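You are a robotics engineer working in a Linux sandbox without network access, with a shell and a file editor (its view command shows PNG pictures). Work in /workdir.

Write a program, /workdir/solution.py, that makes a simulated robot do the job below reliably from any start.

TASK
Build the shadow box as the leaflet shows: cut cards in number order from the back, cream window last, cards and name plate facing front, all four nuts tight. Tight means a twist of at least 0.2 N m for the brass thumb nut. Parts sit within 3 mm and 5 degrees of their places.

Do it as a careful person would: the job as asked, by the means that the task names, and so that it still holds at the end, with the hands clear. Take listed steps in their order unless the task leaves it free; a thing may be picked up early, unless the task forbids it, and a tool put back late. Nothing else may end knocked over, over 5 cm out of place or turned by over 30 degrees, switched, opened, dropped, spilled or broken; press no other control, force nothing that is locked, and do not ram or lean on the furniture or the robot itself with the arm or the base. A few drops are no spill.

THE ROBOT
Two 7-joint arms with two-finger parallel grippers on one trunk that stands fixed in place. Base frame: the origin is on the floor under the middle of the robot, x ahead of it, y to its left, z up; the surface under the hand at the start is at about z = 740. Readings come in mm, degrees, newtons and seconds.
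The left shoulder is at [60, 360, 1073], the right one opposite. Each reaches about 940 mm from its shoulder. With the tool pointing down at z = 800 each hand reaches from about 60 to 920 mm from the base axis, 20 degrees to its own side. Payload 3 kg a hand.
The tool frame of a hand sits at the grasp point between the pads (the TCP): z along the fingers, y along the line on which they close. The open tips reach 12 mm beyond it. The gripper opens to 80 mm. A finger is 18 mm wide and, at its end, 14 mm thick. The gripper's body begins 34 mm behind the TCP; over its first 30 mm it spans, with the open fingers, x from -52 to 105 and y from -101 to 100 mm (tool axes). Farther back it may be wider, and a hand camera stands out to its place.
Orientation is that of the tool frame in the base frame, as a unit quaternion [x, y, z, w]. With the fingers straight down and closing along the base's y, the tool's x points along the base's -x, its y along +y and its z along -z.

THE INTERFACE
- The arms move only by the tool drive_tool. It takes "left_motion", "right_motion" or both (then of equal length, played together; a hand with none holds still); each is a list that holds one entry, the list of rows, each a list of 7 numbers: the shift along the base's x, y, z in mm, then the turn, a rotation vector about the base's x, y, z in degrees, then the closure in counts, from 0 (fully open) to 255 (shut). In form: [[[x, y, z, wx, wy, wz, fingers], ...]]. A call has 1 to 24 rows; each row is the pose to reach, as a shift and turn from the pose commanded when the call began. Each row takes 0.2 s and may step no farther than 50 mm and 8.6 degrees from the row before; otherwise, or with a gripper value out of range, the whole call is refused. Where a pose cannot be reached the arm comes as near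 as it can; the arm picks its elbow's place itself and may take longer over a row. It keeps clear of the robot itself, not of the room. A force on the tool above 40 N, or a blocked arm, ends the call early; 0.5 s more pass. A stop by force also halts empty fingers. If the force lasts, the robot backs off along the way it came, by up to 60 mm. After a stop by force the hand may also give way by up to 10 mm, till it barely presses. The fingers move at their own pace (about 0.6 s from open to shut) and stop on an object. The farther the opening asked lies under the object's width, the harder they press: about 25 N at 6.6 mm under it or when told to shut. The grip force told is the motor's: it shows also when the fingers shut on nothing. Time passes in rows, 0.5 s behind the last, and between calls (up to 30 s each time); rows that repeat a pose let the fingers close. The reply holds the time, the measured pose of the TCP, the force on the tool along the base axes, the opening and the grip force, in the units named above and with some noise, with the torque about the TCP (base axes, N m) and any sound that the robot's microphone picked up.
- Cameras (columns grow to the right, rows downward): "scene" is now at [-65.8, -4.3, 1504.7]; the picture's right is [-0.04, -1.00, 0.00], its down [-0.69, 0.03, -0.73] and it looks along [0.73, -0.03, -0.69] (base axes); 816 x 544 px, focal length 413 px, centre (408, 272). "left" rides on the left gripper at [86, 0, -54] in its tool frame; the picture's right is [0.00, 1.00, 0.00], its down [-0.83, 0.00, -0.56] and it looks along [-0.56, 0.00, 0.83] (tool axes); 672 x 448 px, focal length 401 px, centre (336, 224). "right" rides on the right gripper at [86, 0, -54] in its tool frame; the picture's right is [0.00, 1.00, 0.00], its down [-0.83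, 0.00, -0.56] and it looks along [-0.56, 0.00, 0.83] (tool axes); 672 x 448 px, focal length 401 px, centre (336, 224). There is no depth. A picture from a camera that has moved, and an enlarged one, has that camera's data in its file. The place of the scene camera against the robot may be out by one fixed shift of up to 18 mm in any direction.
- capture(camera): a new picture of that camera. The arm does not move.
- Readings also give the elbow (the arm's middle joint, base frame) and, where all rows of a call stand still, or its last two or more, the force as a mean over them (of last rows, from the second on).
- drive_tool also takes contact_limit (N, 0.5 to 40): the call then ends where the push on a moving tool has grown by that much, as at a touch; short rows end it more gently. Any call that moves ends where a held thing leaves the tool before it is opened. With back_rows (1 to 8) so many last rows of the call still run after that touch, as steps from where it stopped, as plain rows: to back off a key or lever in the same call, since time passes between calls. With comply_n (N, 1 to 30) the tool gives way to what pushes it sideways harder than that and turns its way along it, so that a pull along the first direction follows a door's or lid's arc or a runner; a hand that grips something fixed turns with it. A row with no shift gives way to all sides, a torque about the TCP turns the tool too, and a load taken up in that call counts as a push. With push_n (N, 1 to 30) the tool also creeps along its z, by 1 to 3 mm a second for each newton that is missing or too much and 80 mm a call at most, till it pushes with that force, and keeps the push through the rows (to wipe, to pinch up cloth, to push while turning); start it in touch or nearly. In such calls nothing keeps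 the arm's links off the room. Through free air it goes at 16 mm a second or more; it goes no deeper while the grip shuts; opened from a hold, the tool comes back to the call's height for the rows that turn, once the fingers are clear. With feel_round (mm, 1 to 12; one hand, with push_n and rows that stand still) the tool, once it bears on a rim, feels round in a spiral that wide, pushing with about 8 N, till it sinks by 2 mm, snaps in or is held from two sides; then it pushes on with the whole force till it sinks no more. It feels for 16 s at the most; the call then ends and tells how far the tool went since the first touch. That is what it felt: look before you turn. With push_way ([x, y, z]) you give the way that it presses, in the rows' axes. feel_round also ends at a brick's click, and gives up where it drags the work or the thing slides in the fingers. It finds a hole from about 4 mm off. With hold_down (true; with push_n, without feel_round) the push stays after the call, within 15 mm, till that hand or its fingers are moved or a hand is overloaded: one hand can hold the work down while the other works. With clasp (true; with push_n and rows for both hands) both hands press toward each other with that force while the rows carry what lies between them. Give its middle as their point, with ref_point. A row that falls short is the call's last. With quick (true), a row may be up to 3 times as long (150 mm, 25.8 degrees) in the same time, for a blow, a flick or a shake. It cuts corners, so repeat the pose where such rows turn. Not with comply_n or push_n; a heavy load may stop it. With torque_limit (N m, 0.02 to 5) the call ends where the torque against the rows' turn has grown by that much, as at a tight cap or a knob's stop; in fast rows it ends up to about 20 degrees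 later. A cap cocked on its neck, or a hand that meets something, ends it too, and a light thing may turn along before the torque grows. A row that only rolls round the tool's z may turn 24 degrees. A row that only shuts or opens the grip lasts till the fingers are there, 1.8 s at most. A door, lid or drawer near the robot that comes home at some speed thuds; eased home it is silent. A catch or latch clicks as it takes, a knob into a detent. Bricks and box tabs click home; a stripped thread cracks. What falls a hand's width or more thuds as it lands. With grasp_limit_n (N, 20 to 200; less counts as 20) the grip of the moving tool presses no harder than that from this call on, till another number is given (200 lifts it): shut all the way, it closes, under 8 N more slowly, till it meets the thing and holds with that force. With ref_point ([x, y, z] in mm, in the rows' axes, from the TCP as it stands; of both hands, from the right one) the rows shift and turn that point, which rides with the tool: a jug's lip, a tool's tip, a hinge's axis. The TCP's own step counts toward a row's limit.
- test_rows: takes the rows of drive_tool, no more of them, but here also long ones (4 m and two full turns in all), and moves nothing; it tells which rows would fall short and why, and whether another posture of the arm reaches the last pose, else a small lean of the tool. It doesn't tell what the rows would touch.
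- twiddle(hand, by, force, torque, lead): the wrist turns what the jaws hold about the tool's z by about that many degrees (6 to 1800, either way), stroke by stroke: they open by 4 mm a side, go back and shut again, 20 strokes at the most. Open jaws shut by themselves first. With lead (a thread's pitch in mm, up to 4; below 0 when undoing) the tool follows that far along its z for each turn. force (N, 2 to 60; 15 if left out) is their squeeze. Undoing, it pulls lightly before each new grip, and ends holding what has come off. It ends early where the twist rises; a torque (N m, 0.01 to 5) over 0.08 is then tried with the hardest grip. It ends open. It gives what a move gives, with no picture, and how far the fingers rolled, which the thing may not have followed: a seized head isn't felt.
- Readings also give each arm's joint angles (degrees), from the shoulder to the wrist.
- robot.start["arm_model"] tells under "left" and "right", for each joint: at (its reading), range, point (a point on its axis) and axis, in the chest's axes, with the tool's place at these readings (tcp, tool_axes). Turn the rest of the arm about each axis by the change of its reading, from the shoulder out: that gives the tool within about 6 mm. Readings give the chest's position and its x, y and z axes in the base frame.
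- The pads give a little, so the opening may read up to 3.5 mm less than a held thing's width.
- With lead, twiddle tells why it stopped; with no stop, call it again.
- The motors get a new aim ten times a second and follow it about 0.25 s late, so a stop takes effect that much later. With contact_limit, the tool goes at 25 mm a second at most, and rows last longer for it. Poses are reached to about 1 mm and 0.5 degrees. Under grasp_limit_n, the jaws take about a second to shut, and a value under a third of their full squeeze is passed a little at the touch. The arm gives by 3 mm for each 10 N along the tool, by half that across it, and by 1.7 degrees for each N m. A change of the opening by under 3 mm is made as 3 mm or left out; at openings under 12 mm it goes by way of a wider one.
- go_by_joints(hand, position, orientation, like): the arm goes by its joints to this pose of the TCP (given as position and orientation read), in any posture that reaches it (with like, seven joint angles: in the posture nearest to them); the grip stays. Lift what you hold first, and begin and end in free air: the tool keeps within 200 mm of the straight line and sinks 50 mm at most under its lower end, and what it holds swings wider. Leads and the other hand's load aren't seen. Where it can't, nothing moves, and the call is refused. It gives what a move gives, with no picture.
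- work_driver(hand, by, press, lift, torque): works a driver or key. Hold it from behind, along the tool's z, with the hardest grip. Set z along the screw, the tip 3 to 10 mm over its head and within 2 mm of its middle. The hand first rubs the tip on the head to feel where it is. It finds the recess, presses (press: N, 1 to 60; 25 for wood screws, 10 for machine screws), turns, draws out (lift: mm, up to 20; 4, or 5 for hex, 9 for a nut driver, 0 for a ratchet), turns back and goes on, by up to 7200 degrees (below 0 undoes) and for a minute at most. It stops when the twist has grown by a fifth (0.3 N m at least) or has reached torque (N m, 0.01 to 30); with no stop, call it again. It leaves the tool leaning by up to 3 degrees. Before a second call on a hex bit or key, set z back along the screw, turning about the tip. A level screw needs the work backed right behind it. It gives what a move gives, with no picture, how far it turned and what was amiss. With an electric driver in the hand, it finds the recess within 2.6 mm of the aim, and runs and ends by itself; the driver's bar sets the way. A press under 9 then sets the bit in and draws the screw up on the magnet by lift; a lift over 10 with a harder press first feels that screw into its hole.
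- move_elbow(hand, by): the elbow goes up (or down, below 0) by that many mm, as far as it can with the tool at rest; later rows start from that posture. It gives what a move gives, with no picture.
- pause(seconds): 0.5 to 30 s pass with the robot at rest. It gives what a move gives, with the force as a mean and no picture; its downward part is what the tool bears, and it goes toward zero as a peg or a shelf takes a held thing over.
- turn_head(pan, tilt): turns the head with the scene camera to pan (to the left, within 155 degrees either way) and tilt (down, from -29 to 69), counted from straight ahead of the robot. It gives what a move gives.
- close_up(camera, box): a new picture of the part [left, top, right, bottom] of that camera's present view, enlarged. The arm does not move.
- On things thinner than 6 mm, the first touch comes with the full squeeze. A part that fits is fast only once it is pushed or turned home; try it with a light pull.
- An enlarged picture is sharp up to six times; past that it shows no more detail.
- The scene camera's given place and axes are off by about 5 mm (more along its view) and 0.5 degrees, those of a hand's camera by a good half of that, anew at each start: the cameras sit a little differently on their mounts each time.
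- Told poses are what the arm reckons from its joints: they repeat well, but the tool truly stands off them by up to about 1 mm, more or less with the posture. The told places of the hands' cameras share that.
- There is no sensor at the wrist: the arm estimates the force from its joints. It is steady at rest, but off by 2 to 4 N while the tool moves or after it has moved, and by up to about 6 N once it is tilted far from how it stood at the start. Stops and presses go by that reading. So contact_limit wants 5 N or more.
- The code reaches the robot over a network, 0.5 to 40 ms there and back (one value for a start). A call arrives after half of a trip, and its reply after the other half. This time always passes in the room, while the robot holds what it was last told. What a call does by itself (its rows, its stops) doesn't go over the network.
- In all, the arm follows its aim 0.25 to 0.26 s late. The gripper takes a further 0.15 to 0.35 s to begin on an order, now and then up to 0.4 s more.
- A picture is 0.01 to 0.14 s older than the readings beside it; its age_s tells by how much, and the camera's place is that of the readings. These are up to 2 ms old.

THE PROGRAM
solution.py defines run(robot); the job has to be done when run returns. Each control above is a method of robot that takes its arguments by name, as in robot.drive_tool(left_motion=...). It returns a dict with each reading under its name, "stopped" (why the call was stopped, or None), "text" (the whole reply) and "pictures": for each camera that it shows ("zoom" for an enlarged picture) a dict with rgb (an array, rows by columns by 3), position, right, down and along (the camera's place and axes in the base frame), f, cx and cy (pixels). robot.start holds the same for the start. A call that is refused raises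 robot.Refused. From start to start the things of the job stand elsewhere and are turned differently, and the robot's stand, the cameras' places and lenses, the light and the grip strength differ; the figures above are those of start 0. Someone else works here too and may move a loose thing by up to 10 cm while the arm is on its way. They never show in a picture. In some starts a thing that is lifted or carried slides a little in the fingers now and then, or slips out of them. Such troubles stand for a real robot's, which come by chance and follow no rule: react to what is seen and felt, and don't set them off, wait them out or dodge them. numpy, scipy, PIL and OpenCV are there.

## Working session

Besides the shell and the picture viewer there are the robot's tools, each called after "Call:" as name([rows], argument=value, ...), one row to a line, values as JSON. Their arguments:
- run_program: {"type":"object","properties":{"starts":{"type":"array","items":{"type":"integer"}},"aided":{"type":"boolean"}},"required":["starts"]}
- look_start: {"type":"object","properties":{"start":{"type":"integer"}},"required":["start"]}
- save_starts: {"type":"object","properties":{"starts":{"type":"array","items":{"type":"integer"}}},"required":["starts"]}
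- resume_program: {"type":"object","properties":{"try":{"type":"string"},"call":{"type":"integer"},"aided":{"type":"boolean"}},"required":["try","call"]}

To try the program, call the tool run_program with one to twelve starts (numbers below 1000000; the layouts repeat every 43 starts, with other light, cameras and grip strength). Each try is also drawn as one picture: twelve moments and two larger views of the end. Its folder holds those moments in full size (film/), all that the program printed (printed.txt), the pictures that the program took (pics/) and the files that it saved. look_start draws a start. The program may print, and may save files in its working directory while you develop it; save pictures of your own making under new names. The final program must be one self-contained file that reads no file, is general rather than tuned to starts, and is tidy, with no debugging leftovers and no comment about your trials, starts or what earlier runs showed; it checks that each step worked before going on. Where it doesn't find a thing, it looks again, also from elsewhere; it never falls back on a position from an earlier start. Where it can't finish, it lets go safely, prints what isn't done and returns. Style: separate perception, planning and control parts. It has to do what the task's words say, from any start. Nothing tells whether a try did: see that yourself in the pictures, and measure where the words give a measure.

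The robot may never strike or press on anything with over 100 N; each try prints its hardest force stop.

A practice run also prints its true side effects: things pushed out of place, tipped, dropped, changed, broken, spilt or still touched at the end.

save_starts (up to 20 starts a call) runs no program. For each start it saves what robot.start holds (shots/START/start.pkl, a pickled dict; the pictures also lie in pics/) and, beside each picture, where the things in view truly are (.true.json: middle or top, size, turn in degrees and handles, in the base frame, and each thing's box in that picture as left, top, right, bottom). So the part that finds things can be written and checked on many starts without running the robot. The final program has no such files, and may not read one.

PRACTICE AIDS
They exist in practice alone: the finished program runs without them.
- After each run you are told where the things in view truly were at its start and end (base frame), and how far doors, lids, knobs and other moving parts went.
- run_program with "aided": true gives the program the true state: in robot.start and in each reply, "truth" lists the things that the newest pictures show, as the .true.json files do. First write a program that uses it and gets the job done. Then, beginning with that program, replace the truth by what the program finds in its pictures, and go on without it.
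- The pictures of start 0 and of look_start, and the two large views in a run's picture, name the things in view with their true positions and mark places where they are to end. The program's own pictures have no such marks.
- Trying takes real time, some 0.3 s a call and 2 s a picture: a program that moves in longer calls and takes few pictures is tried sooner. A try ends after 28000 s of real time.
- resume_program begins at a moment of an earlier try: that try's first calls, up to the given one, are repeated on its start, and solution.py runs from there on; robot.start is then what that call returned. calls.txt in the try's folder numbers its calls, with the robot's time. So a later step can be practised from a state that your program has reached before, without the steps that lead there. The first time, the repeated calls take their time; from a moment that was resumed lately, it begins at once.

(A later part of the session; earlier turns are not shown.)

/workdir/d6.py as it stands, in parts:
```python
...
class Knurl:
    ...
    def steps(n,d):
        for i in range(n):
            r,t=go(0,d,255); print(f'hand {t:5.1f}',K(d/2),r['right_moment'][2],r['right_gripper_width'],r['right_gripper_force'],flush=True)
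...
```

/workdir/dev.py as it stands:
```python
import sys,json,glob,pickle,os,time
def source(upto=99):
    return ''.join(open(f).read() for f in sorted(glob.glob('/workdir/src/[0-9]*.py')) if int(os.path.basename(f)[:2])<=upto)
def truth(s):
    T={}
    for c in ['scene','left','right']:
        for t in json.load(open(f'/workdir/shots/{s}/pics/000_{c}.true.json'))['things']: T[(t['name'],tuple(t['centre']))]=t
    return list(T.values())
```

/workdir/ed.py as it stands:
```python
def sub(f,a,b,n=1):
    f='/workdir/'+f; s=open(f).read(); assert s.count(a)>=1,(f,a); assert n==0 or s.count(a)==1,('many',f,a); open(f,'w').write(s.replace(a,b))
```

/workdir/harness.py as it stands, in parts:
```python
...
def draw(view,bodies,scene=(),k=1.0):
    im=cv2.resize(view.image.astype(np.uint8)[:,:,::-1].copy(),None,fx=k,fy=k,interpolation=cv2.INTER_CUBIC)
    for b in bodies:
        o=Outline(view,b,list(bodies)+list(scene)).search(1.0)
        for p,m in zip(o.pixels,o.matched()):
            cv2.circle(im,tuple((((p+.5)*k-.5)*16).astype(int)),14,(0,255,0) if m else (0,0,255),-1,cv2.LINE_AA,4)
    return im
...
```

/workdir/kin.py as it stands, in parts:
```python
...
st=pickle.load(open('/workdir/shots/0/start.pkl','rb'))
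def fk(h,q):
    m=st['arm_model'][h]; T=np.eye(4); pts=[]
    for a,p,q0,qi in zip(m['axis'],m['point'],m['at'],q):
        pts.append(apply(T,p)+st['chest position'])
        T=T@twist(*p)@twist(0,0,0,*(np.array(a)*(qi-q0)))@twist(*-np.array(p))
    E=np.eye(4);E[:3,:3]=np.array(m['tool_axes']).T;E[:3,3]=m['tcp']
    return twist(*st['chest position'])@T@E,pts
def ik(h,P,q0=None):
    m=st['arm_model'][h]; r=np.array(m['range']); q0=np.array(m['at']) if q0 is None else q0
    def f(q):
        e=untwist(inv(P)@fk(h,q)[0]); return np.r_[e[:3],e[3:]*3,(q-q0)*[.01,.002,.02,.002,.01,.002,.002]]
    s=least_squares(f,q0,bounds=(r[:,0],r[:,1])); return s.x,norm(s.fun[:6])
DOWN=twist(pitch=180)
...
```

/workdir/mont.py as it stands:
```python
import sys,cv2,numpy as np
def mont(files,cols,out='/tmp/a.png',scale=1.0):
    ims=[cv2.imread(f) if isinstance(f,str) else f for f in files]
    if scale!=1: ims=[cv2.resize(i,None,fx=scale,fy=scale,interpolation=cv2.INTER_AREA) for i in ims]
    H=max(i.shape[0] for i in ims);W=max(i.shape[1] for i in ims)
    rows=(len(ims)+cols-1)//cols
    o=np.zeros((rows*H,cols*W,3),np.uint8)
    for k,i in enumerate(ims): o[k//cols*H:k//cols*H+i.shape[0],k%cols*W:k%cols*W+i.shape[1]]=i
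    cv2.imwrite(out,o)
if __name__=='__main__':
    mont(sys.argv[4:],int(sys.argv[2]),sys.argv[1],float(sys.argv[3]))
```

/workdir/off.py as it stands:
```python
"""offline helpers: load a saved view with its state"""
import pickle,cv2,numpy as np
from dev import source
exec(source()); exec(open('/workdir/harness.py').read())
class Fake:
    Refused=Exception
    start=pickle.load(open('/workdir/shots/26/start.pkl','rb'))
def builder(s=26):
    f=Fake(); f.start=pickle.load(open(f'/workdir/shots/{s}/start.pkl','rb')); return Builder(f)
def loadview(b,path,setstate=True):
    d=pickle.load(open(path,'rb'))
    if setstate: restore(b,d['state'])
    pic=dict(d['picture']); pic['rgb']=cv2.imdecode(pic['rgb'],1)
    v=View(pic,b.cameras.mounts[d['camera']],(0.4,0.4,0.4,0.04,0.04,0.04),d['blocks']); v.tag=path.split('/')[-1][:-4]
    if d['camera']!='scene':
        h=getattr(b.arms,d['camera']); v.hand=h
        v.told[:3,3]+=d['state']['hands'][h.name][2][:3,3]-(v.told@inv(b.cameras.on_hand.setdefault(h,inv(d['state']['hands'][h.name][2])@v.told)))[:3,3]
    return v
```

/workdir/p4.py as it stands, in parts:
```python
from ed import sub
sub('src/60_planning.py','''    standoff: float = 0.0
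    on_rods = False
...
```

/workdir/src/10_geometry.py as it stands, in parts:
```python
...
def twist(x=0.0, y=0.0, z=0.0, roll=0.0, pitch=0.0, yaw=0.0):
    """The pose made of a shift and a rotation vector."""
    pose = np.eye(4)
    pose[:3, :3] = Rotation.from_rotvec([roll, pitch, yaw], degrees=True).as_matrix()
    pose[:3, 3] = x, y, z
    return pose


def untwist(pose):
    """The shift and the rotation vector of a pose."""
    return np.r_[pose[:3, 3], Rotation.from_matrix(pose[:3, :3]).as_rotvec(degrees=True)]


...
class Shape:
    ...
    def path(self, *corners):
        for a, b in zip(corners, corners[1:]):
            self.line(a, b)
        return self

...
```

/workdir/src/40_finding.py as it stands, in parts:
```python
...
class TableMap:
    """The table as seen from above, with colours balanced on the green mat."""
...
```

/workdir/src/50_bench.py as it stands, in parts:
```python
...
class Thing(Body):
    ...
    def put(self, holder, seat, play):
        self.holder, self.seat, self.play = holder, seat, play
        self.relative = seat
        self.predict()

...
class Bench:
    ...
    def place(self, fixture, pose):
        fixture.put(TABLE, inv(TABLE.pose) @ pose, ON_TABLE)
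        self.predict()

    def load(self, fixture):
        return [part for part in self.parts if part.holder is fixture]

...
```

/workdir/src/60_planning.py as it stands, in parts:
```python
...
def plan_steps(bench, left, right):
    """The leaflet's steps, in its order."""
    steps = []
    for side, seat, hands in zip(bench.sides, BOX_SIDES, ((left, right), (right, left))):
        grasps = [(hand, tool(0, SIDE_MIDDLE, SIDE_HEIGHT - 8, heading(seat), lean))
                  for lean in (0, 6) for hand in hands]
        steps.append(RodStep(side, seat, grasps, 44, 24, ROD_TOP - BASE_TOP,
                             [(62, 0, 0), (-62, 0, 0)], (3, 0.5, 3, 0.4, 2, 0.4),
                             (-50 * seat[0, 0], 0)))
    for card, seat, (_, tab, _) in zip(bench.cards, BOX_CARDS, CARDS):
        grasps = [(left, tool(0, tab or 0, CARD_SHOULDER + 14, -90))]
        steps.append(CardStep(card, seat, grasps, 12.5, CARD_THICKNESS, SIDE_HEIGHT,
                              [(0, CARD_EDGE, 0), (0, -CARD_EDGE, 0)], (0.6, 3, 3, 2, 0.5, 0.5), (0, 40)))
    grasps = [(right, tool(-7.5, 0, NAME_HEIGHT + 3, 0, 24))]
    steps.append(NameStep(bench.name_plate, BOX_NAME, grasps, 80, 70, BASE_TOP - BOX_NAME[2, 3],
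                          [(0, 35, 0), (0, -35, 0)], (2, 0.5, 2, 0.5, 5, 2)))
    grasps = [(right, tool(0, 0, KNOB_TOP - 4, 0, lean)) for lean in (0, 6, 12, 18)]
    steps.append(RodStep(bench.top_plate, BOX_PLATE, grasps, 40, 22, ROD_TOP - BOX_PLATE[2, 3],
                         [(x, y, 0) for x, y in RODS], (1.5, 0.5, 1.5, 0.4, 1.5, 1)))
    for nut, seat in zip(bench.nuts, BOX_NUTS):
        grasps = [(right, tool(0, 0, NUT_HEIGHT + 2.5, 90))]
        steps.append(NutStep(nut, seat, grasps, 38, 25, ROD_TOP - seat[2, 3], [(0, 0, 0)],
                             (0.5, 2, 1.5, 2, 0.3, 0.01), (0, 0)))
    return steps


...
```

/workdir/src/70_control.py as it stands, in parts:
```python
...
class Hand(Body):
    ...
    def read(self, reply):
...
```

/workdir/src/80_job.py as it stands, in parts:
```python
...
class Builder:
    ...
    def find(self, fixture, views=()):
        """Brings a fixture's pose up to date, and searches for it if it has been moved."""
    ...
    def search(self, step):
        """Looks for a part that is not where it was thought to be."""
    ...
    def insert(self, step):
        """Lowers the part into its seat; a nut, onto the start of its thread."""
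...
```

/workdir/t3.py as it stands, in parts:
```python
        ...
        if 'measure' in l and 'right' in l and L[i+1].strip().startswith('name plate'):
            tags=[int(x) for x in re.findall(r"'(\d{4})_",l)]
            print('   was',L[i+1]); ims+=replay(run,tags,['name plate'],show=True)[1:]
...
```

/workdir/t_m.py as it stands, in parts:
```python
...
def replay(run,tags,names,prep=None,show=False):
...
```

```bash
cd /workdir; cut -c1-230 runs/038_start1/printed.txt | grep -vE "POSTURE|left side|right side|STOPPED|'size" ; grep truth runs/038_start1/printed.txt | sed "s/'size': \[70.0, 3.0, 22.0\],//" | cut -c1-200; cat /tmp/s1.txt | tail -n +5
```

```text
[91 t=173] track tray () ['0090_scene', '0091_right'] 0.72 [ 713.61 -388.21    0.16] moved [ 0.23 -0.17  0.08] 0.7s
[91 t=173] measure ['0090_scene', '0091_right'] sway [ 0.16  0.2  -0.37] [0.11 0.46 0.02]
       name plate 0.74 [ 0.51  0.1  -0.05 -0.01 -3.36 -0.02]
       tray 0.82 [-0.02 -0.22  0.    0.    0.   -0.03]
[93 t=177] feel limit 8 left -0.2 force [ 0.9 -1.5  0.6] at [ 552.9 -388.8  782.9]
[97 t=180] grip [(69.0, 32.5)]
[104 t=184] MARK gate
[110 t=192] track base () ['0109_scene', '0110_right'] 0.84 [ 488.9  -140.9    -0.33] moved [ 0.66 -0.34  0.07] 0.5s
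[110 t=192] measure ['0109_scene', '0110_right'] sway [0.07 0.16 0.08] [0.08 0.03 0.15]
       name plate 0.99 [-0.1  -0.1   0.12 -0.02 -1.18  0.46]
       base 0.77 [-0.28 -0.02  0.    0.    0.   -0.  ]
est [ 403.95 -140.27  771.73    0.2    -1.3    -0.08] [ 488.62 -140.93  740.      0.      0.     -0.33]
[111 t=192] MARK aim
dx 0 plate - target [ 0.01 -0.44 11.19] force [ 0.3 -0.1  1.4]
    end plate - target [0.36 0.01 0.5 ] force [-0.1 -1.5  1.8]
[116 t=196] measure ['0116_right'] sway [ 0.11 -0.32  0.24]
       name plate 1.0 [-0.25  0.09 -0.11 -0.03  0.28 -0.38]
       base 1.0 [0.09 0.11 0.   0.   0.   0.04]
rel [-0.35 -0.01 -0.   -0.05 -0.9   0.08]
dx -1 plate - target [-0.68 -0.14 11.59] force [ 0.  -1.6 -1.3]
    end plate - target [-0.37  0.06  0.42] force [5.  0.7 1.8]
[121 t=199] measure ['0121_right'] sway [ 0.11 -0.24  0.3 ]
       name plate 1.0 [ 0.29  0.2   0.01 -0.04 -0.49 -0.69]
       base 0.99 [-0.06  0.02  0.    0.    0.   -0.02]
rel [-0.06  0.19  0.01 -0.09 -1.39 -0.61]
dx 1 plate - target [ 1.   -0.11 11.84] force [-0.3 -1.1  0.4]
    end plate - target [ 0.65 -0.13  0.42] force [-2.8  0.2  2.4]
[126 t=203] measure ['0126_right'] sway [ 0.11 -0.09  0.26]
       name plate 1.0 [-0.4  -0.09  0.02  0.02  0.74  0.25]
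       base 0.98 [-0.26  0.06  0.    0.    0.   -0.03]
rel [-0.46  0.1   0.02 -0.07 -0.65 -0.36]
dx -2 plate - target [-1.38 -0.21 11.57] force [ 1.4  0.4 -0.4]
    end plate - target [-0.38 -0.32  0.3 ] force [2.2 0.3 3.4]
[131 t=206] measure ['0131_right'] sway [ 0.07 -0.22  0.26]
       name plate 1.0 [ 0.22 -0.   -0.01  0.11 -0.43  0.14]
       base 1.0 [-0.06 -0.04  0.    0.    0.    0.03]
rel [-0.24  0.1   0.02  0.04 -1.08 -0.21]
dx 2 plate - target [ 2.13  0.49 11.5 ] force [-1.3 -0.8 -1.4]
    end plate - target [2.33 0.39 6.9 ] force [ 0.2 -0.8  0.1]
[136 t=210] measure ['0136_right'] sway [ 0.12 -0.25  0.2 ]
       name plate 0.99 [-0.03 -0.1   0.09 -0.02 -0.04  0.46]
       base 0.98 [-0.08  0.14  0.    0.    0.   -0.03]
rel [-0.27 -0.    0.1   0.01 -1.12  0.24]
dx -3 plate - target [-3.25 -0.69 11.58] force [ 1.  -1.   0.7]
    end plate - target [-2.85 -0.59  6.98] force [ 0.7 -1.2  1.3]
[141 t=214] measure ['0141_right'] sway [ 0.13 -0.39  0.16]
       name plate 0.98 [-0.15  0.15  0.03  0.08  0.23 -0.4 ]
       base 1.0 [ 0.21 -0.01  0.    0.    0.    0.08]
rel [-0.43  0.15  0.13  0.1  -0.89 -0.15]
dx 3 plate - target [ 2.55  0.54 11.22] force [-0.5 -0.3  0.2]
    end plate - target [2.85 0.84 7.02] force [-1.2 -1.3  0.7]
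[146 t=218] measure ['0146_right'] sway [ 0.37  0.   -0.02]
       name plate 0.91 [ 1.46 -0.61 -0.34 -0.22  9.85 -0.09]
       base 0.98 [ 0.13  0.09  0.    0.    0.   -0.07]
rel [ 1.04 -0.47 -0.18 -0.11  8.97 -0.23]
dx -4 plate - target [-3.6  -0.35 11.34] force [ 0.8 -0.3  0.7]
    end plate - target [-3.7  -1.1   7.04] force [-0.1 -1.2  0.9]
[151 t=223] measure ['0151_right'] sway [ 0.2  -0.14  0.29]
       name plate 0.88 [ -1.22   0.64   0.52  -0.04 -10.31  -0.08]
       base 1.0 [-0.33 -0.21  0.    0.    0.    0.04]
rel [-0.08  0.18  0.52 -0.18 -1.35 -0.3 ]
   truth round {'centre': [560.0, -388.0, 769.0],  'yaw': -90.0, 'tilt': 0, 'foot_top_z': [758.0, 780.0]} hand [ 552.9  -388.8   782.9    -0.16  156.23    0.  ] [ 0.9 -1.5  0.6]
   truth gripped {'centre': [560.0, -388.0, 769.0],  'yaw': -90.0, 'tilt': 0, 'foot_top_z': [758.0, 780.0]} hand [ 553.   -388.8   783.1    -0.16  156.23    0.  ] [ 0.9 -1.3  0.6]
   truth z3 {'centre': [560.0, -389.0, 772.0],  'yaw': -90.0, 'tilt': 0, 'foot_top_z': [761.0, 783.0]} hand [ 553.   -388.8   786.3    -0.16  156.23    0.  ] [ 0.1 -1.  -0.9]
   truth z24 {'centre': [560.0, -388.0, 793.0],  'yaw': -90.0, 'tilt': 0, 'foot_top_z': [782.0, 804.0]} hand [ 552.8  -388.3   807.6    -0.16  156.23    0.  ] [-0.5  0.2 -1.1]
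   truth gate {'centre': [520.0, -388.0, 922.0],  'yaw': -90.0, 'tilt': 0, 'foot_top_z': [911.0, 933.0]} hand [ 512.6  -388.2   935.9    -0.16  156.23    0.  ] [ 0.7 -0.3 -1.5]
   truth aim {'centre': [404.0, -140.0, 783.0],  'yaw': -91.0, 'tilt': 0, 'foot_top_z': [772.0, 794.0]} hand [ 396.5  -140.2   796.6     0.8   155.87    0.16] [ 0.  -0.6  1.3]
   truth down {'centre': [405.0, -140.0, 766.0],  'yaw': -91.0, 'tilt': 1, 'foot_top_z': [755.0, 777.0]} hand [ 398.   -140.2   780.2     1.12  156.93   -0.32] [-0.1 -1.5  1.8]
   truth down {'centre': [404.0, -140.0, 766.0],  'yaw': -90.0, 'tilt': 1, 'foot_top_z': [755.0, 777.0]} hand [ 397.4  -140.4   780.2     0.8   156.68    0.16] [5.  0.7 1.8]
   truth down {'centre': [405.0, -140.0, 766.0],  'yaw': -90.0, 'tilt': 2, 'foot_top_z': [755.0, 777.0]} hand [ 398.5  -140.8   780.3     0.16  157.51    0.16] [-2.8  0.2  2.4]
   truth down {'centre': [404.0, -140.0, 766.0],  'yaw': -90.0, 'tilt': 0, 'foot_top_z': [755.0, 777.0]} hand [ 397.3  -140.9   780.      0.48  156.21    0.16] [2.2 0.3 3.4]
   truth down {'centre': [407.0, -140.0, 773.0],  'yaw': -90.0, 'tilt': 1, 'foot_top_z': [762.0, 784.0]} hand [ 400.1  -140.2   786.7     0.16  156.93    0.16] [ 0.2 -0.8  0.1]
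   truth down {'centre': [402.0, -140.0, 773.0],  'yaw': -91.0, 'tilt': 1, 'foot_top_z': [762.0, 784.0]} hand [ 395.   -140.8   786.7     0.8   157.04   -0.64] [ 0.7 -1.2  1.3]
   truth down {'centre': [408.0, -140.0, 773.0],  'yaw': -90.0, 'tilt': 1, 'foot_top_z': [762.0, 784.0]} hand [ 400.8  -139.8   786.7     0.16  156.93    0.16] [-1.2 -1.3  0.7]
   truth down {'centre': [398.0, -141.0, 773.0],  'yaw': -90.0, 'tilt': 10, 'foot_top_z': [762.0, 784.0]} hand [ 388.6  -141.    785.3     0.31  147.12   -0.15] [-0.1 -1.2  0.9]
037_start21 0 0.6 minpart 0.7 brown card 6 maxsway 1.87 base err [-0.26 -0.57] L [-1.17  0.1  -3.14 -0.26  0.35 -0.06] R [-0.06  0.47 -1.05 -0.08 -0.11 -0.11]
037_start33 0 0.88 minpart 0.76 brown card 6 maxsway 1.14 base err [0.43 0.21] L [ 1.09  0.23  1.53 -0.1  -0.05 -0.15] R [ 1.17  0.09 -2.81  0.4  -0.17 -0.13]
034_start18 0 0.9 minpart 0.87 top plate maxsway 0.96 base err [0.41 0.15] L [-0.    1.06  0.2   0.05  0.08 -0.08] R [-0.19 -1.81  2.54  0.29  0.07  0.36]
034_start24 0 0.88 minpart 0.26 nut 4 maxsway 1.67 base err [0.16 0.36] L [ 1.87  0.5  -0.29  0.26  0.    0.32] R [ 0.77 -0.37  2.24  0.19 -0.04 -0.17]
```

```bash
cd /workdir; grep POSTURE runs/038_start1/printed.txt | cut -c1-200; cat kin.py | head -60; cat t4.py | head -50; python3 - <<'E'
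import pickle
s=pickle.load(open('/workdir/shots/1/start.pkl','rb'))
print(s['arm_model']['right']['range'])
E
```

```text
[89 t=173] POSTURE drive_tool right [-16.7, 19.3, 17.1, 150.4, 21.0, -13.7, -23.2] [238.9, -388.0, 1345.1] [550.8, -388.9, 828.6]
[92 t=175] POSTURE drive_tool right [-17.0, 24.3, 17.1, 148.8, 19.9, -17.0, -23.2] [259.9, -396.0, 1329.1] [552.8, -388.6, 805.4]
[93 t=177] POSTURE drive_tool right [-17.2, 28.8, 16.9, 147.4, 18.9, -20.1, -23.2] [279.0, -402.0, 1312.2] [552.9, -388.8, 782.9]
[95 t=178] POSTURE drive_tool right [-17.1, 28.8, 16.9, 147.4, 19.0, -20.1, -23.2] [279.0, -402.0, 1312.2] [553.0, -388.8, 783.1]
[96 t=179] POSTURE drive_tool right [-17.1, 28.8, 16.9, 147.4, 19.0, -20.1, -23.3] [279.0, -402.0, 1312.2] [553.0, -388.8, 783.1]
[97 t=180] POSTURE drive_tool right [-17.1, 28.8, 16.9, 147.4, 19.0, -20.1, -23.2] [279.0, -402.0, 1312.2] [553.0, -388.8, 783.1]
[99 t=181] POSTURE drive_tool right [-17.1, 28.1, 16.9, 147.6, 19.1, -19.6, -23.2] [275.8, -401.1, 1314.2] [553.0, -388.8, 786.3]
[101 t=182] POSTURE drive_tool right [-16.7, 23.8, 16.8, 149.0, 19.8, -16.7, -22.9] [258.0, -394.9, 1329.9] [552.8, -388.3, 807.6]
[103 t=184] POSTURE drive_tool right [-22.0, -7.0, 23.7, 159.0, 28.2, 4.1, -25.5] [106.0, -342.9, 1395.9] [512.6, -388.2, 935.9]
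[106 t=188] POSTURE move_elbow right [-24.6, -72.3, 84.4, 162.9, 82.5, 51.2, -7.9] [-176.9, -160.8, 1176.9] [367.0, -139.3, 936.1]
from dev import *
exec(source(30))
from scipy.optimize import least_squares
st=pickle.load(open('/workdir/shots/0/start.pkl','rb'))
def fk(h,q):
    m=st['arm_model'][h]; T=np.eye(4); pts=[]
    for a,p,q0,qi in zip(m['axis'],m['point'],m['at'],q):
        pts.append(apply(T,p)+st['chest position'])
        T=T@twist(*p)@twist(0,0,0,*(np.array(a)*(qi-q0)))@twist(*-np.array(p))
    E=np.eye(4);E[:3,:3]=np.array(m['tool_axes']).T;E[:3,3]=m['tcp']
    return twist(*st['chest position'])@T@E,pts
def ik(h,P,q0=None):
    m=st['arm_model'][h]; r=np.array(m['range']); q0=np.array(m['at']) if q0 is None else q0
    def f(q):
        e=untwist(inv(P)@fk(h,q)[0]); return np.r_[e[:3],e[3:]*3,(q-q0)*[.01,.002,.02,.002,.01,.002,.002]]
    s=least_squares(f,q0,bounds=(r[:,0],r[:,1])); return s.x,norm(s.fun[:6])
DOWN=twist(pitch=180)
if __name__=='__main__':
  for h in ('right','left'):
    for x in (355,396,436):
        for y in (-185,-135,-85,15):
            q,e=ik(h,twist(x-7,y,775,pitch=-30)@DOWN); print(h,x,y,q.round(),round(e,1),fk(h,q)[1][3].round())
  for x,y in ((560,-438),(560,-238),(660,-438)):
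    q,e=ik('right',twist(x-7,y,778,pitch=-30)@DOWN); print(x,y,q.round(),round(e,1))
from off import *
import kin
from dev import truth as T
def j(h,P,q=None):
    m=kin.st['arm_model'][h]; r=np.array(m['range'],float); r[6]=(-400,400)
    sh=np.array([60,360 if h=='left' else -360]); w=apply(P,(0,0,-207)); pl=math.degrees(math.atan2(w[1]-sh[1],w[0]-sh[0]))
    yaw=heading(P@DOWN)
    q0=np.array([pl*0.7,20,pl*0.3,110,0,55,(pl-yaw+225)%360-225.]) if q is None else q
    def f(x):
        e=untwist(inv(P)@kin.fk(h,x)[0]); return np.r_[e[:3],e[3:]*3,(x[2]-pl*0.4)*.05]
    s=kin.least_squares(f,q0,bounds=(r[:,0],r[:,1]),max_nfev=30); return s.x
def layout(s):
    b=builder(s); B=b.bench; t={x['name']:x for x in T(s)}
    ba=t['shadow box base']; yaw=ba['yaw']+90; 
    B.place(B.base,twist(*ba['centre'][:2],740,yaw=yaw)@twist(8))
    tp=t['clear top plate']; B.place(B.tray,twist(*tp['centre'][:2],740,yaw=tp['yaw']+90))
    c=t['purple cut card']; B.place(B.rack,twist(*c['centre'][:2],740,yaw=c['yaw']+90))
    return b
if __name__=='__main__':
  for s in range(40):
    try: b=layout(s)
    except KeyError as e: print(s,'missing',e); continue
    B=b.bench; out=f'{s} base {untwist(B.base.pose)[[0,1,5]].round()} '
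    for k in range(6):
        goal=work_place(B,b.steps); d,a=gap(B.base.pose,goal)
        if d<10 and a<3: break
        route=[B.base.pose]+base_route(B,goal); g,n=rod_grasps(*b.arms.hands,route)
        for h,gr in g.items():
            q=[j(h.name,p@gr) for p in (route[0],route[n//2],route[n-1])]
            out+=f'{h.name[0]}{[int(x[6]) for x in q]}/{int(min(x[5] for x in q))} '
        out+='| '; B.place(B.base,route[n-1])
    print(out,untwist(goal)[:2].round(),towing_distance(B.rack,b.steps),flush=True)
[[-164.0, 164.0], [-99.0, 99.0], [-164.0, 164.0], [6.0, 174.0], [-164.0, 164.0], [-33.0, 179.0], [-209.0, 119.0]]
```

```bash
cd /workdir; sed -n '58,102p' runs/037_start31/calls.txt | cut -c1-200; echo; awk '/===== install2 /,/===== install3/' runs/037_start33/printed.txt | cut -c1-220 | head -30;  awk '/===== install14 /,/===== install15/' runs/037_start33/printed.txt | cut -c1-220
```

```text
58 132.6 s capture
59 133.4 s drive_tool
60 134.1 s drive_tool
61 134.8 s drive_tool
62 135.5 s drive_tool
63 136.8 s turn_head
64 137.8 s pause
65 137.8 s capture
66 139.4 s close_up
67 139.5 s close_up
68 139.5 s close_up
69 146.8 s drive_tool
70 146.9 s capture
71 149.8 s drive_tool
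72 149.8 s capture
73 152.9 s drive_tool
74 152.9 s capture
75 156.1 s drive_tool
76 156.1 s capture
77 161.4 s drive_tool
78 166.7 s drive_tool
79 166.7 s capture
80 167.4 s drive_tool
81 168.1 s drive_tool
82 168.9 s drive_tool
83 169.6 s drive_tool
84 174.4 s drive_tool
85 175.5 s turn_head
86 176.6 s pause
87 176.6 s capture
88 178.2 s close_up
89 178.3 s close_up
90 178.3 s close_up
91 185.9 s drive_tool
92 185.9 s capture
93 188.8 s drive_tool
94 188.8 s capture
95 192.0 s drive_tool
96 192.0 s capture
97 195.1 s drive_tool
98 195.1 s capture
99 200.4 s drive_tool
100 205.9 s drive_tool
101 205.9 s capture
102 206.6 s drive_tool

[110 t=194] ===== install2 blue card 1
[112 t=198] track rack () ['0112_right'] 0.9 [766.57 137.21  -0.02] moved [0.19 0.71 0.06] 0.1s
[114 t=202] feel limit 10 left -0.3 force [-2.2  1.2  1.6] at [748.5  19.9 768.4]
Trying again: the right hand fell short.
[118 t=212] SETBACK the right hand fell short
[125 t=222] track rack () ['0124_scene', '0125_left'] 0.8 [705.18 133.79  -2.55] moved [ 3.57 -1.45 -3.2 ] 0.3s
[125 t=222] measure ['0124_scene', '0125_left'] sway [ 0.21 -0.01 -0.07] [-0.03 -0.33  0.45]
       blue card 1 0.95 [-0.1  -0.27 -0.18  0.01 -3.29  0.02]
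       rack 0.92 [-0.53  0.03  0.    0.    0.    0.04]
       brown card 6 0.98 [-0.05 -0.24  0.33 -0.04 -4.69 -0.04]
       pink card 9 0.94 [ 0.18 -0.   -0.04  0.01 -4.87  0.06]
[127 t=226] feel limit 8 left -0.1 force [0.9 0.4 2.1] at [773.4 182.8 864.2]
[130 t=228] grip [(1.4, 25.6)]
[135 t=235] track base () ['0134_scene', '0135_left'] 0.95 [ 488.78 -137.96   -0.13] moved [ 0.3   0.41 -0.01] 0.2s
[135 t=235] measure ['0134_scene', '0135_left'] sway [-0.16  0.1   0.19] [-0.01 -0.18  0.48]
       blue card 1 0.97 [-0.41 -0.09  0.25 -0.23  0.11  0.05]
       base 0.95 [-0.23  0.01  0.    0.    0.    0.04]
       left side 0.95 [ 0.14 -0.04 -0.23 -0.01 -0.03  0.03]
       right side 0.98 [-0.21  0.06 -0.11  0.02  0.1  -0.02]
[137 t=239] feel limit 7 left 0.2 force [ 1.9  0.3 -0.6] at [542.9 -86.8 971.7]
[138 t=244] feel limit 10.0 left -0.1 force [ 1.2 -1.8  0.4] at [543.5 -86.4 874.4]
[143 t=247] track base () ['0142_scene', '0143_left'] 0.9 [ 488.54 -138.2     0.03] moved [-0.01 -0.25  0.12] 0.5s
[143 t=247] measure ['0142_scene', '0143_left'] sway [0.12 0.43 0.28] [ 0.14 -0.34  0.38]
       blue card 1 0.96 [-0.47 -0.13 -0.   -0.14 -0.17 -0.13]
       base 0.93 [-0.2  -0.    0.    0.    0.   -0.13]
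       left side 0.97 [ 0.03  0.28 -0.01  0.01  0.04  0.22]
       right side 0.97 [ 0.33 -0.02  0.09 -0.01  0.01 -0.14]
[143 t=247] MARK install2
[143 t=247] ===== install3 yellow card 2
[392 t=610] ===== install14 top plate
[395 t=614] track tray () ['0394_scene', '0395_right'] 0.95 [ 813.57 -387.3     0.04] moved [-0.11 -0.07  0.  ] 0.2s
[395 t=614] measure ['0394_scene', '0395_right'] sway [-0.15 -0.   -0.83] [-0.22  0.46  0.37]
       top plate 0.93 [ 0.15 -0.1   0.18 -0.04 -0.02  0.  ]
       tray 0.97 [ 0.08 -0.01  0.    0.    0.    0.  ]
[397 t=617] feel limit 8 left 0.0 force [-0.7  0.8  2.3] at [ 814.4 -387.2  794.6]
[400 t=620] grip [(21.6, 26.2)]
[405 t=626] track base () ['0404_scene', '0405_right'] 0.85 [ 488.35 -138.03   -0.1 ] moved [ 0.54 -0.02  0.02] 0.9s
[405 t=626] measure ['0404_scene', '0405_right'] sway [-0.09  0.29 -0.2 ] [-0.04  0.17  0.58]
       top plate 0.9 [ 0.03  0.01 -1.02  0.25 -0.72  0.01]
       base 0.92 [-0.02  0.03  0.    0.    0.    0.01]
       left side 0.99 [ 0.14  0.05 -0.05  0.06 -0.02 -0.09]
       right side 0.98 [-0.21  0.11 -0.1   0.1  -0.04 -0.04]
[407 t=630] feel limit 7 left -0.4 force [-1.9  0.6 -1. ] at [ 488.5 -137.8  908.9]
[408 t=631] feel limit 10.0 left 1.2 force [2.5 1.1 3.1] at [ 488.4 -137.6  900.5]
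[413 t=634] track base () ['0412_scene', '0413_right'] 0.79 [ 488.21 -138.13   -0.1 ] moved [-0.11 -0.13 -0.02] 1.1s
[413 t=634] measure ['0412_scene', '0413_right'] sway [-0.09  0.02 -0.53] [-0.06  0.05  0.56]
       top plate 0.91 [-0.44  0.13  1.45 -0.87 -0.01 -0.01]
       base 0.9 [ 0.36  0.02  0.    0.    0.   -0.  ]
       left side 0.97 [ 0.3   0.06 -0.1   0.    0.01  0.02]
       right side 0.98 [-0.48  0.08 -0.13  0.01  0.05  0.04]
Trying again: the top plate is not home.
[413 t=634] SETBACK the top plate is not home
[419 t=639] track base () ['0418_scene', '0419_right'] 0.84 [ 488.5  -138.2    -0.12] moved [-0.07 -0.09 -0.01] 1.1s
[419 t=639] measure ['0418_scene', '0419_right'] sway [-0.18 -0.07 -0.69] [-0.26  0.23  0.79]
       top plate 0.91 [ 0.37 -0.05 -0.04  0.03 -0.04  0.02]
       base 0.9 [ 0.37 -0.06  0.    0.    0.    0.03]
[421 t=643] feel limit 8 left -0.4 force [-0.5  0.7  2.5] at [ 488.2 -137.4  899.3]
[424 t=646] grip [(21.6, 26.1)]
[429 t=650] track base () ['0428_scene', '0429_right'] 0.85 [ 488.28 -138.3    -0.1 ] moved [-0.59 -0.04 -0.02] 0.7s
[429 t=650] measure ['0428_scene', '0429_right'] sway [ 0.21  0.28 -0.07] [0.23 0.22 0.41]
       top plate 0.88 [-0.61 -0.06  0.22 -0.71 -0.39  0.09]
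       base 0.92 [0.03 0.14 0.   0.   0.   0.01]
       left side 1.0 [ 0.    0.08  0.12  0.    0.03 -0.01]
       right side 0.99 [ 0.01 -0.25  0.12 -0.   -0.02 -0.01]
[431 t=654] feel limit 7 left -0.3 force [-0.4  0.2  2. ] at [ 489.3 -138.1  907.8]
[432 t=655] feel limit 10.0 left 0.0 force [-1.5  1.   1. ] at [ 489.4 -138.1  898.1]
[437 t=658] track base () ['0436_scene', '0437_right'] 0.83 [ 488.24 -138.28   -0.1 ] moved [-0.07 -0.12 -0.01] 1.0s
[437 t=658] measure ['0436_scene', '0437_right'] sway [ 0.07  0.18 -0.  ] [ 0.03 -0.08  0.47]
       top plate 0.86 [0.27 0.01 0.06 0.02 0.05 0.01]
       base 0.91 [0.01 0.12 0.   0.   0.   0.  ]
       left side 0.97 [-0.06  0.13 -0.    0.01 -0.01  0.01]
       right side 0.98 [ 0.05 -0.2   0.15  0.    0.03  0.02]
[437 t=658] MARK install14
[437 t=658] ===== install15 nut 1
```

```bash
cd /workdir; ls runs/037_start31/v | tr '\n' ' '; cat > t_c31.py <<'E'
from t_sv import *
from mont import mont
ims=[]
for t in (7,36,65,87,109):
    b=builder(31); v=loadview(b,f'runs/037_start31/v/{t:04d}_scene.pkl',False); B=b.bench
    table=TableMap(v)
    B.place(B.tray, table.find("tray", range(-40, 41, 4)));B.place(B.base, table.find("base", range(-90, 90, 4)));B.place(B.rack, table.find("rack", range(-40, 41, 4)))
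    print(t,[untwist(f.pose)[[0,1,5]] for f in B.fixtures],table.balance)
    ims.append(draw(v,B.fixtures))
mont(ims[1:],2)
E
python3 t_c31.py
```

```text
0007_scene.pkl 0008_scene.pkl 0009_scene.pkl 0010_scene.pkl 0012_left.pkl 0014_left.pkl 0016_left.pkl 0018_left.pkl 0021_right.pkl 0023_right.pkl 0025_right.pkl 0027_right.pkl 0029_scene.pkl 0036_scene.pkl 0037_scene.pkl 0038_scene.pkl 0039_scene.pkl 0041_left.pkl 0043_left.pkl 0045_left.pkl 0047_left.pkl 0050_right.pkl 0052_right.pkl 0054_right.pkl 0056_right.pkl 0058_scene.pkl 0065_scene.pkl 0066_scene.pkl 0067_scene.pkl 0068_scene.pkl 0070_left.pkl 0072_left.pkl 0074_left.pkl 0076_left.pkl 0079_scene.pkl 0087_scene.pkl 0088_scene.pkl 0089_scene.pkl 0090_scene.pkl 0092_left.pkl 0094_left.pkl 0096_left.pkl 0098_left.pkl 0101_scene.pkl 0109_scene.pkl 0110_scene.pkl 0111_scene.pkl 0112_scene.pkl 0114_left.pkl 0116_left.pkl 0118_left.pkl 0120_left.pkl 0123_right.pkl 0125_right.pkl 0127_right.pkl 0129_right.pkl 0132_scene.pkl 0135_scene.pkl 7 [array([ 768., -192.,   -2.]), array([780.,  96.,   0.]), array([ 816., -432.,    0.])] [1.01 0.95 0.92]
36 [array([ 772., -192.,   -2.]), array([784.,  96.,   0.]), array([ 816., -436.,    0.])] [1.   0.94 0.9 ]
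65 [array([ 768., -192.,    2.]), array([764.,  96.,   0.]), array([812.,  76.,  -4.])] [1.06 1.   0.96]
87 [array([ 776., -192.,    2.]), array([768.,  96.,   0.]), array([820.,  80.,  -4.])] [1.07 1.02 0.98]
109 [array([ 772., -192.,   -2.]), array([784.,  96.,   0.]), array([ 816., -436.,    0.])] [1.01 0.97 0.92]
```

View /tmp/a.png

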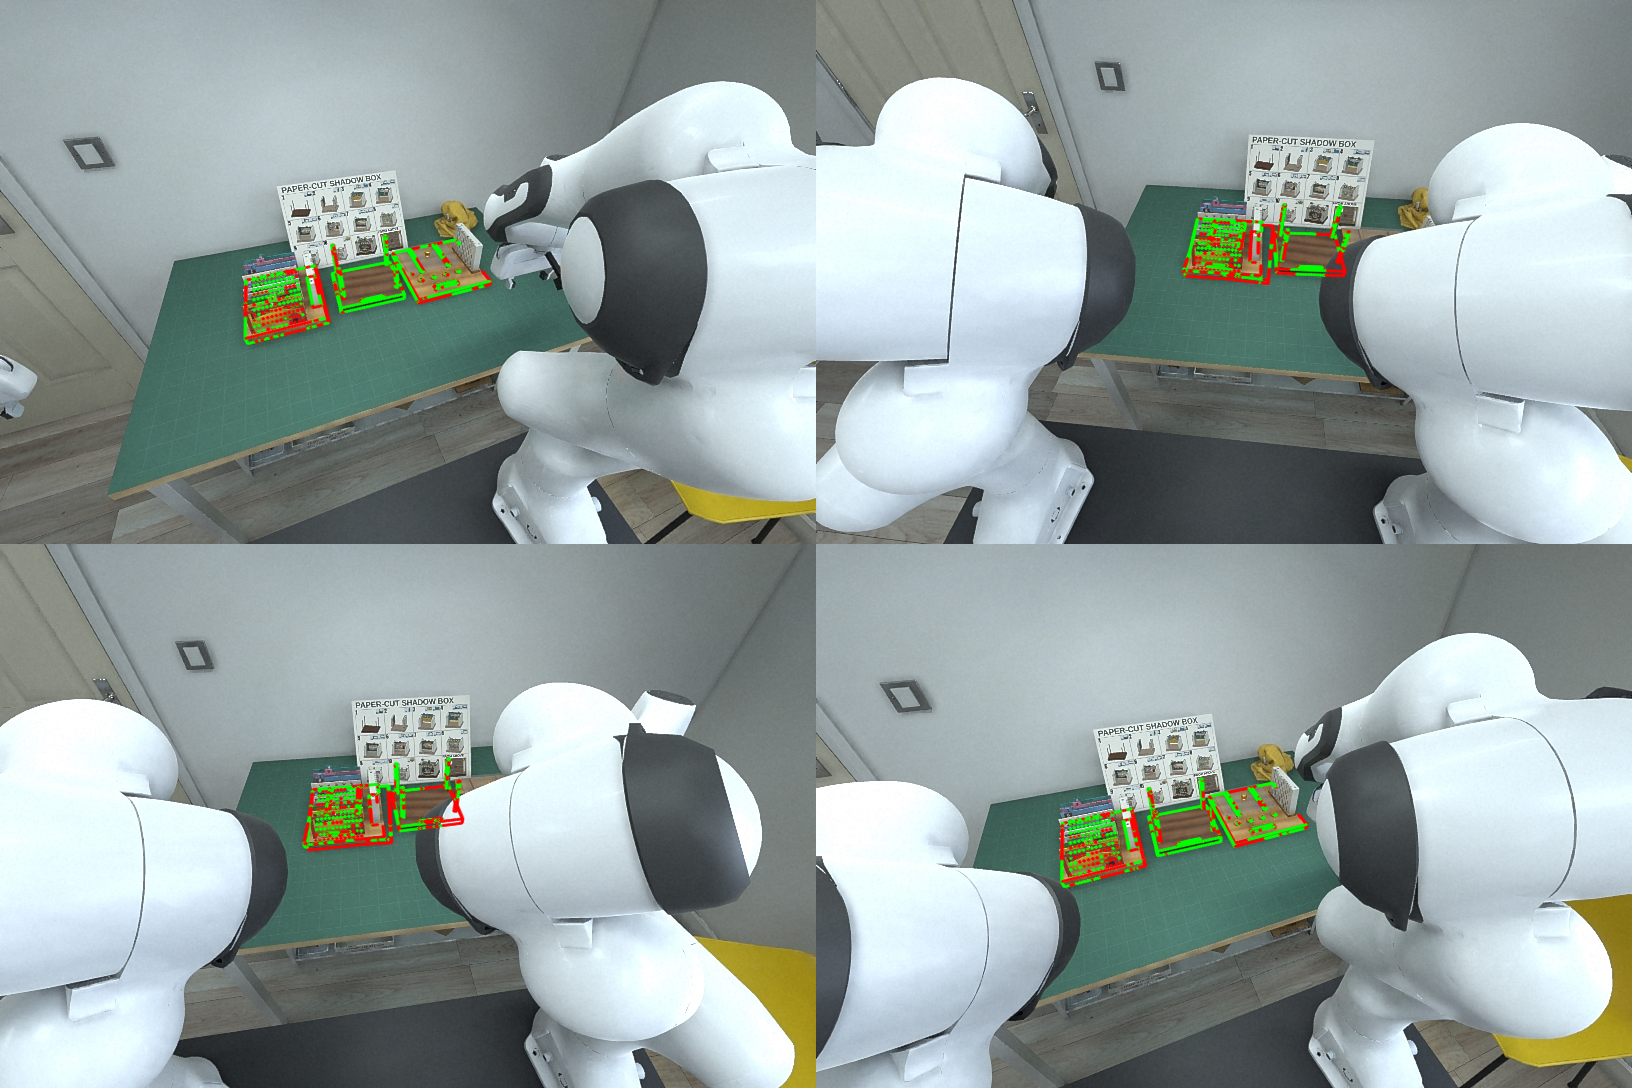

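```bash
cd /workdir; cat > t_el.py <<'E'
import pickle,glob,sys,numpy as np
np.set_printoptions(suppress=True,precision=0)
for run in sys.argv[1:]:
    last={}
    for f in sorted(glob.glob(f'runs/{run}/v/*.pkl')):
        d=pickle.load(open(f,'rb')); bl=d['blocks']; n=len(bl)//2
        for i,h in enumerate(('left','right')):
            e=bl[(i+1)*n-1][0][:3,3]; p=d['state']['hands'][h][2][:3,3]
            if abs(abs(p[1])-500)<3 and abs(p[0]-380)<3 and (h not in last or np.linalg.norm(last[h]-e)>10):
                last[h]=e; print(run,f.split('/')[-1][:4],h,e)
E
python3 t_el.py 037_start31 037_start33 037_start1 034_start24 034_start18; python3 - <<'E'
import sys; sys.path.insert(0,'/workdir')
from kin import *
for h,o in (('left',1),('right',-1)):
    for q3 in (0,):
        q,e=ik(h,twist(380,500*o,1000)@DOWN,np.array([24*o,-15,q3,150,0,45,24*o])); print(h,q.round(1),e,fk(h,q)[1][3].round())
print(st['arm_model']['left']['range'],st['arm_model']['left']['axis'],st['arm_model']['right']['axis'])
E
```

```text
037_start31 0007 left [ -15.  314. 1387.]
037_start31 0007 right [ -31. -354. 1387.]
037_start31 0021 left [ -84.  525. 1315.]
037_start31 0029 right [  -2. -286. 1385.]
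037_start31 0050 left [  55.  182. 1346.]
037_start31 0058 right [  76. -153. 1325.]
037_start31 0079 left [  78.  150. 1322.]
037_start31 0087 right [  80. -144. 1317.]
037_start31 0101 left [ 106.  114. 1283.]
037_start31 0109 right [  16. -252. 1378.]
037_start31 0123 left [ 143.   85. 1228.]
037_start31 0132 right [ -83. -522. 1318.]
037_start33 0007 left [ -10.  302. 1387.]
037_start33 0007 right [ -35. -360. 1385.]
037_start33 0021 left [ -85.  526. 1314.]
037_start33 0029 right [  -3. -289. 1385.]
037_start33 0066 right [  19. -242. 1375.]
037_start33 0090 left [ -37.  363. 1385.]
037_start33 0124 right [ -86. -533. 1309.]
037_start33 0366 left [ -27.  340. 1387.]
037_start33 0534 right [  -8. -301. 1387.]
037_start33 0542 left [ -10.  302. 1387.]
037_start1 0007 left [ -41.  376. 1383.]
037_start1 0007 right [ -37. -363. 1385.]
037_start1 0021 left [   4.  272. 1383.]
037_start1 0029 right [ -11. -305. 1387.]
037_start1 0043 right [  10. -263. 1381.]
037_start1 0066 left [ -31.  351. 1387.]
037_start1 0091 right [   3. -275. 1383.]
037_start1 0323 left [ -12.  304. 1387.]
037_start1 0502 right [ -37. -364. 1385.]
034_start24 0007 left [ -36.  363. 1385.]
034_start24 0007 right [ -39. -370. 1384.]
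034_start24 0021 left [   9.  263. 1381.]
034_start24 0029 right [  -4. -291. 1386.]
034_start24 0056 right [ -26. -334. 1387.]
034_start24 0079 left [  39.  209. 1362.]
034_start24 0102 right [ -29. -348. 1387.]
034_start24 0334 left [  23.  238. 1374.]
034_start24 0550 right [ -85. -530. 1311.]
034_start18 0007 left [ -33.  355. 1386.]
034_start18 0007 right [ -43. -379. 1382.]
034_start18 0021 left [  11.  259. 1380.]
034_start18 0029 right [  -8. -297. 1386.]
034_start18 0055 right [  45. -199. 1357.]
034_start18 0078 left [ -20.  323. 1388.]
034_start18 0103 right [   5. -268. 1381.]
034_start18 0110 left [ -84.  526. 1315.]
034_start18 0176 left [ -90.  581. 1261.]
034_start18 0183 right [  11. -260. 1380.]
034_start18 0200 right [  18. -246. 1376.]
034_start18 0380 left [ -89.  559. 1285.]
034_start18 0592 left [ -88.  551. 1293.]
034_start18 0652 right [ -22. -327. 1387.]
left [-15.3 -30.5  -8.7 159.6  -5.7  50.7 -19.2] 0.0007700073575206424 [ -30.  348. 1387.]
right [-2.370e+01 -3.020e+01  1.000e-01  1.597e+02  0.000e+00  5.050e+01
 -2.370e+01] 2.5905055909992687e-05 [ -20. -325. 1388.]
[[-164.0, 164.0], [-99.0, 99.0], [-164.0, 164.0], [6.0, 174.0], [-164.0, 164.0], [-33.0, 179.0], [-209.0, 119.0]] [[0.0, 0.0, -1.0], [0.0262, 0.9997, 0.0], [0.3259, -0.0086, -0.9454], [0.0424, 0.9991, 0.0056], [-0.8756, 0.0345, 0.4818], [0.039, 0.9992, -0.0007], [-0.0001, 0.0007, 1.0]] [[0.0, 0.0, 1.0], [-0.3344, 0.9424, 0.0], [0.1382, 0.0491, 0.9892], [-0.4103, 0.9119, 0.0121], [0.8395, 0.3828, -0.3857], [-0.4149, 0.9099, 0.0], [0.0001, 0.0001, -1.0]]
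```

```bash
cd /workdir; python3 - <<'E'
import re,glob
for f in sorted(glob.glob('runs/0[23]*/printed.txt')):
    for l in open(f):
        m=re.search(r'moved \[([^\]]*)\]',l)
        if m and 'track' in l:
            v=[float(x) for x in m.group(1).split()]
            if max(abs(v[0]),abs(v[1]))>3 or abs(v[2])>2: print(f.split('/')[1],l.strip()[:170])
E
grep -h SETBACK runs/03[04]*/printed.txt | cut -d' ' -f3- | sort | uniq -c | sort -rn | head -30
```

```text
020_start26 [400 t=539] track base () ['0399_scene', '0400_right'] 0.79 [ 513.58 -193.34   -0.18] moved [ 0.38 -3.55 -0.08] 0.4s
030_start18 [108 t=189] track rack (9, 3) ['0108_scene'] 0.64 [722.02 287.22  -1.72] moved [ 0.3  0.8 -2.6] 0.2s
030_start18 [538 t=942] track base (120, 40) ['0538_scene'] 0.66 [511.07   4.71   1.91] moved [ 7.72 -4.68  1.88] 1.3s
030_start4 [604 t=1398] track rack (9, 3) ['0604_scene'] 0.77 [666.16 187.15   0.04] moved [ 3.68 -0.46  0.03] 0.1s
034_start18 [110 t=203] track rack (9, 3) ['0110_scene'] 0.7 [723.78 285.48  -1.95] moved [ 2.23 -0.17 -2.61] 0.2s
034_start18 [183 t=313] track rack (9, 3) ['0183_scene'] 0.77 [724.91 285.04  -1.64] moved [ 8.04  0.68 -2.61] 0.2s
034_start18 [188 t=320] track rack () ['0188_right'] 0.65 [721.76 282.33  -1.84] moved [-3.07 -2.8  -0.2 ] 0.2s
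034_start18 [200 t=337] track rack (9, 3) ['0200_scene'] 0.78 [724.02 282.24  -1.44] moved [ 9.47 -0.38 -2.7 ] 0.2s
034_start18 [205 t=343] track rack () ['0205_right'] 0.67 [719.33 280.62  -1.73] moved [-4.65 -1.74 -0.3 ] 0.2s
034_start24 [352 t=512] track base () ['0351_scene', '0352_right'] 0.67 [539.96 -41.6   -1.29] moved [ 3.26 -1.41 -1.09] 0.3s
034_start24 [521 t=1184] track base () ['0520_scene', '0521_right'] 0.66 [533.96 -37.54   0.55] moved [-3.84  0.26 -0.18] 0.5s
034_start24 [547 t=1363] track base () ['0546_scene', '0547_right'] 0.7 [530.47 -37.64  -0.64] moved [-5.36  0.22 -0.08] 0.4s
035_start18 [105 t=177] track rack (60, 10) ['0105_scene'] 0.86 [796.63 285.67  -2.35] moved [-20.33  -0.52  -2.23] 0.5s
037_start33 [125 t=222] track rack () ['0124_scene', '0125_left'] 0.8 [705.18 133.79  -2.55] moved [ 3.57 -1.45 -3.2 ] 0.3s
037_start33 [195 t=329] track rack (9, 3) ['0195_scene'] 0.88 [699.98 131.64  -2.05] moved [ 5.51 -1.75 -2.74] 0.2s
037_start33 [542 t=838] track rack (9, 3) ['0542_scene'] 0.97 [768.36 129.6   -0.21] moved [ 3.51 -6.59 -0.05] 0.2s
      6 SETBACK the top plate is not home
      6 SETBACK the rack is not back in its place
      3 SETBACK the right hand fell short
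      3 SETBACK the fingers met something at the brown card 6
      2 SETBACK the teal card 4 is out of reach
      2 SETBACK the rack has moved
      1 SETBACK the right side does not go in
      1 SETBACK the nut 2 is not home
      1 SETBACK the nut 1 does not go in
      1 SETBACK stopped in row 1 (right hand): the force on the tool passed its limit at 80 N (the readings are from after the stop); the commanded pose is now the measured one
```

```bash
cd /workdir; python3 - <<'E'
from ed import sub
sub('src/60_planning.py',"(2, 0.5, 2, 0.5, 5, 2)","(1, 0.5, 1, 0.5, 0.8, 0.8)")
E
cat > t_np.py <<'E'
from t_m import *
import re,glob
def prep(b,N):
    p=N['name plate']; p.put(p.holder,p.seat,b.steps[13].play)
for f in sorted(glob.glob('runs/03[4678]*/printed.txt')):
    run=f.split('/')[1]; L=open(f).read().split('\n')
    for i,l in enumerate(L[:-2]):
        if 'measure' in l and 'name plate' in L[i+1] and 'base' in L[i+2]:
            tags=[int(x) for x in re.findall(r"'(\d{4})_",l)]
            d=pickle.load(open(glob.glob(f'runs/{run}/v/{tags[-1]:04d}_*')[0],'rb'))
            if d['state']['things']['name plate'][0]!='right': continue
            import io,contextlib
            o=io.StringIO()
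            with contextlib.redirect_stdout(o): replay(run,tags,['name plate','base','left side','right side'],prep)
            print(run,tags,o.getvalue().split('\n')[1][:70])
E
python3 t_np.py
```

```text
034_start18 [390, 391]      name plate 0.96 [-0.07 -0.6  -0.26 -0.15  0.23  0.22] [   3.48   
034_start24 [344, 345]      name plate 0.96 [-0.12  0.1  -0.54 -0.12  0.7  -0.13] [   3.64   
034_start24 [351, 352]      name plate 0.98 [ 0.01  0.02 -1.12  1.2  -1.14 -0.5 ] [   3.76   
037_start1 [336, 337]      name plate 0.9 [-0.81  0.03 -0.14 -0.08  0.32 -0.31] [   4.11    
037_start1 [348, 349]      name plate 0.96 [-0.83 -0.04 -0.16 -0.04 -0.65 -0.15] [   4.14   
037_start1 [360, 361]      name plate 0.98 [-1.29 -0.12 -0.01 -0.14 -0.19 -0.3 ] [   4.5    
037_start1 [372, 373]      name plate 0.99 [-1.27 -0.13  0.28 -0.14 -0.18 -0.07] [   4.36   
037_start21 [360, 361]      name plate 0.95 [-0.51  0.18 -0.8  -0.15  0.77  0.25] [   4.11   
037_start21 [373, 374]      name plate 1.0 [-0.89  0.11 -0.95 -0.15  0.14 -0.  ] [   4.52    
037_start33 [379, 380]      name plate 0.88 [-0.46 -0.05 -0.75  0.26  0.07 -0.23] [   4.04   
038_start1 [109, 110]      name plate 1.0 [-0.31  0.01  0.09 -0.05 -0.83  0.34] [   3.56    
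038_start1 [116]      name plate 1.0 [-0.32 -0.01 -0.02 -0.06 -0.63  0.06] [   3.62   -
038_start1 [121]      name plate 1.0 [-0.05  0.17 -0.01 -0.04 -0.99 -0.41] [   3.37    
038_start1 [126]      name plate 1.0 [-0.42  0.09  0.01 -0.04 -0.45 -0.25] [   3.7     
038_start1 [131]      name plate 1.0 [-0.22  0.09 -0.    0.06 -0.77 -0.14] [   3.52    
038_start1 [136]      name plate 0.99 [-0.24  0.01  0.08 -0.   -0.79  0.18] [   3.51   
038_start1 [141]      name plate 0.98 [-0.39  0.14  0.12  0.12 -0.61 -0.09] [   3.63   
038_start1 [146]      name plate 0.98 [-0.41  0.09  0.66 -0.02 -0.41  0.04] [   3.42   
038_start1 [151]      name plate 0.9 [-0.03  0.17  0.47 -0.16 -0.83 -0.21] [   3.16    
```

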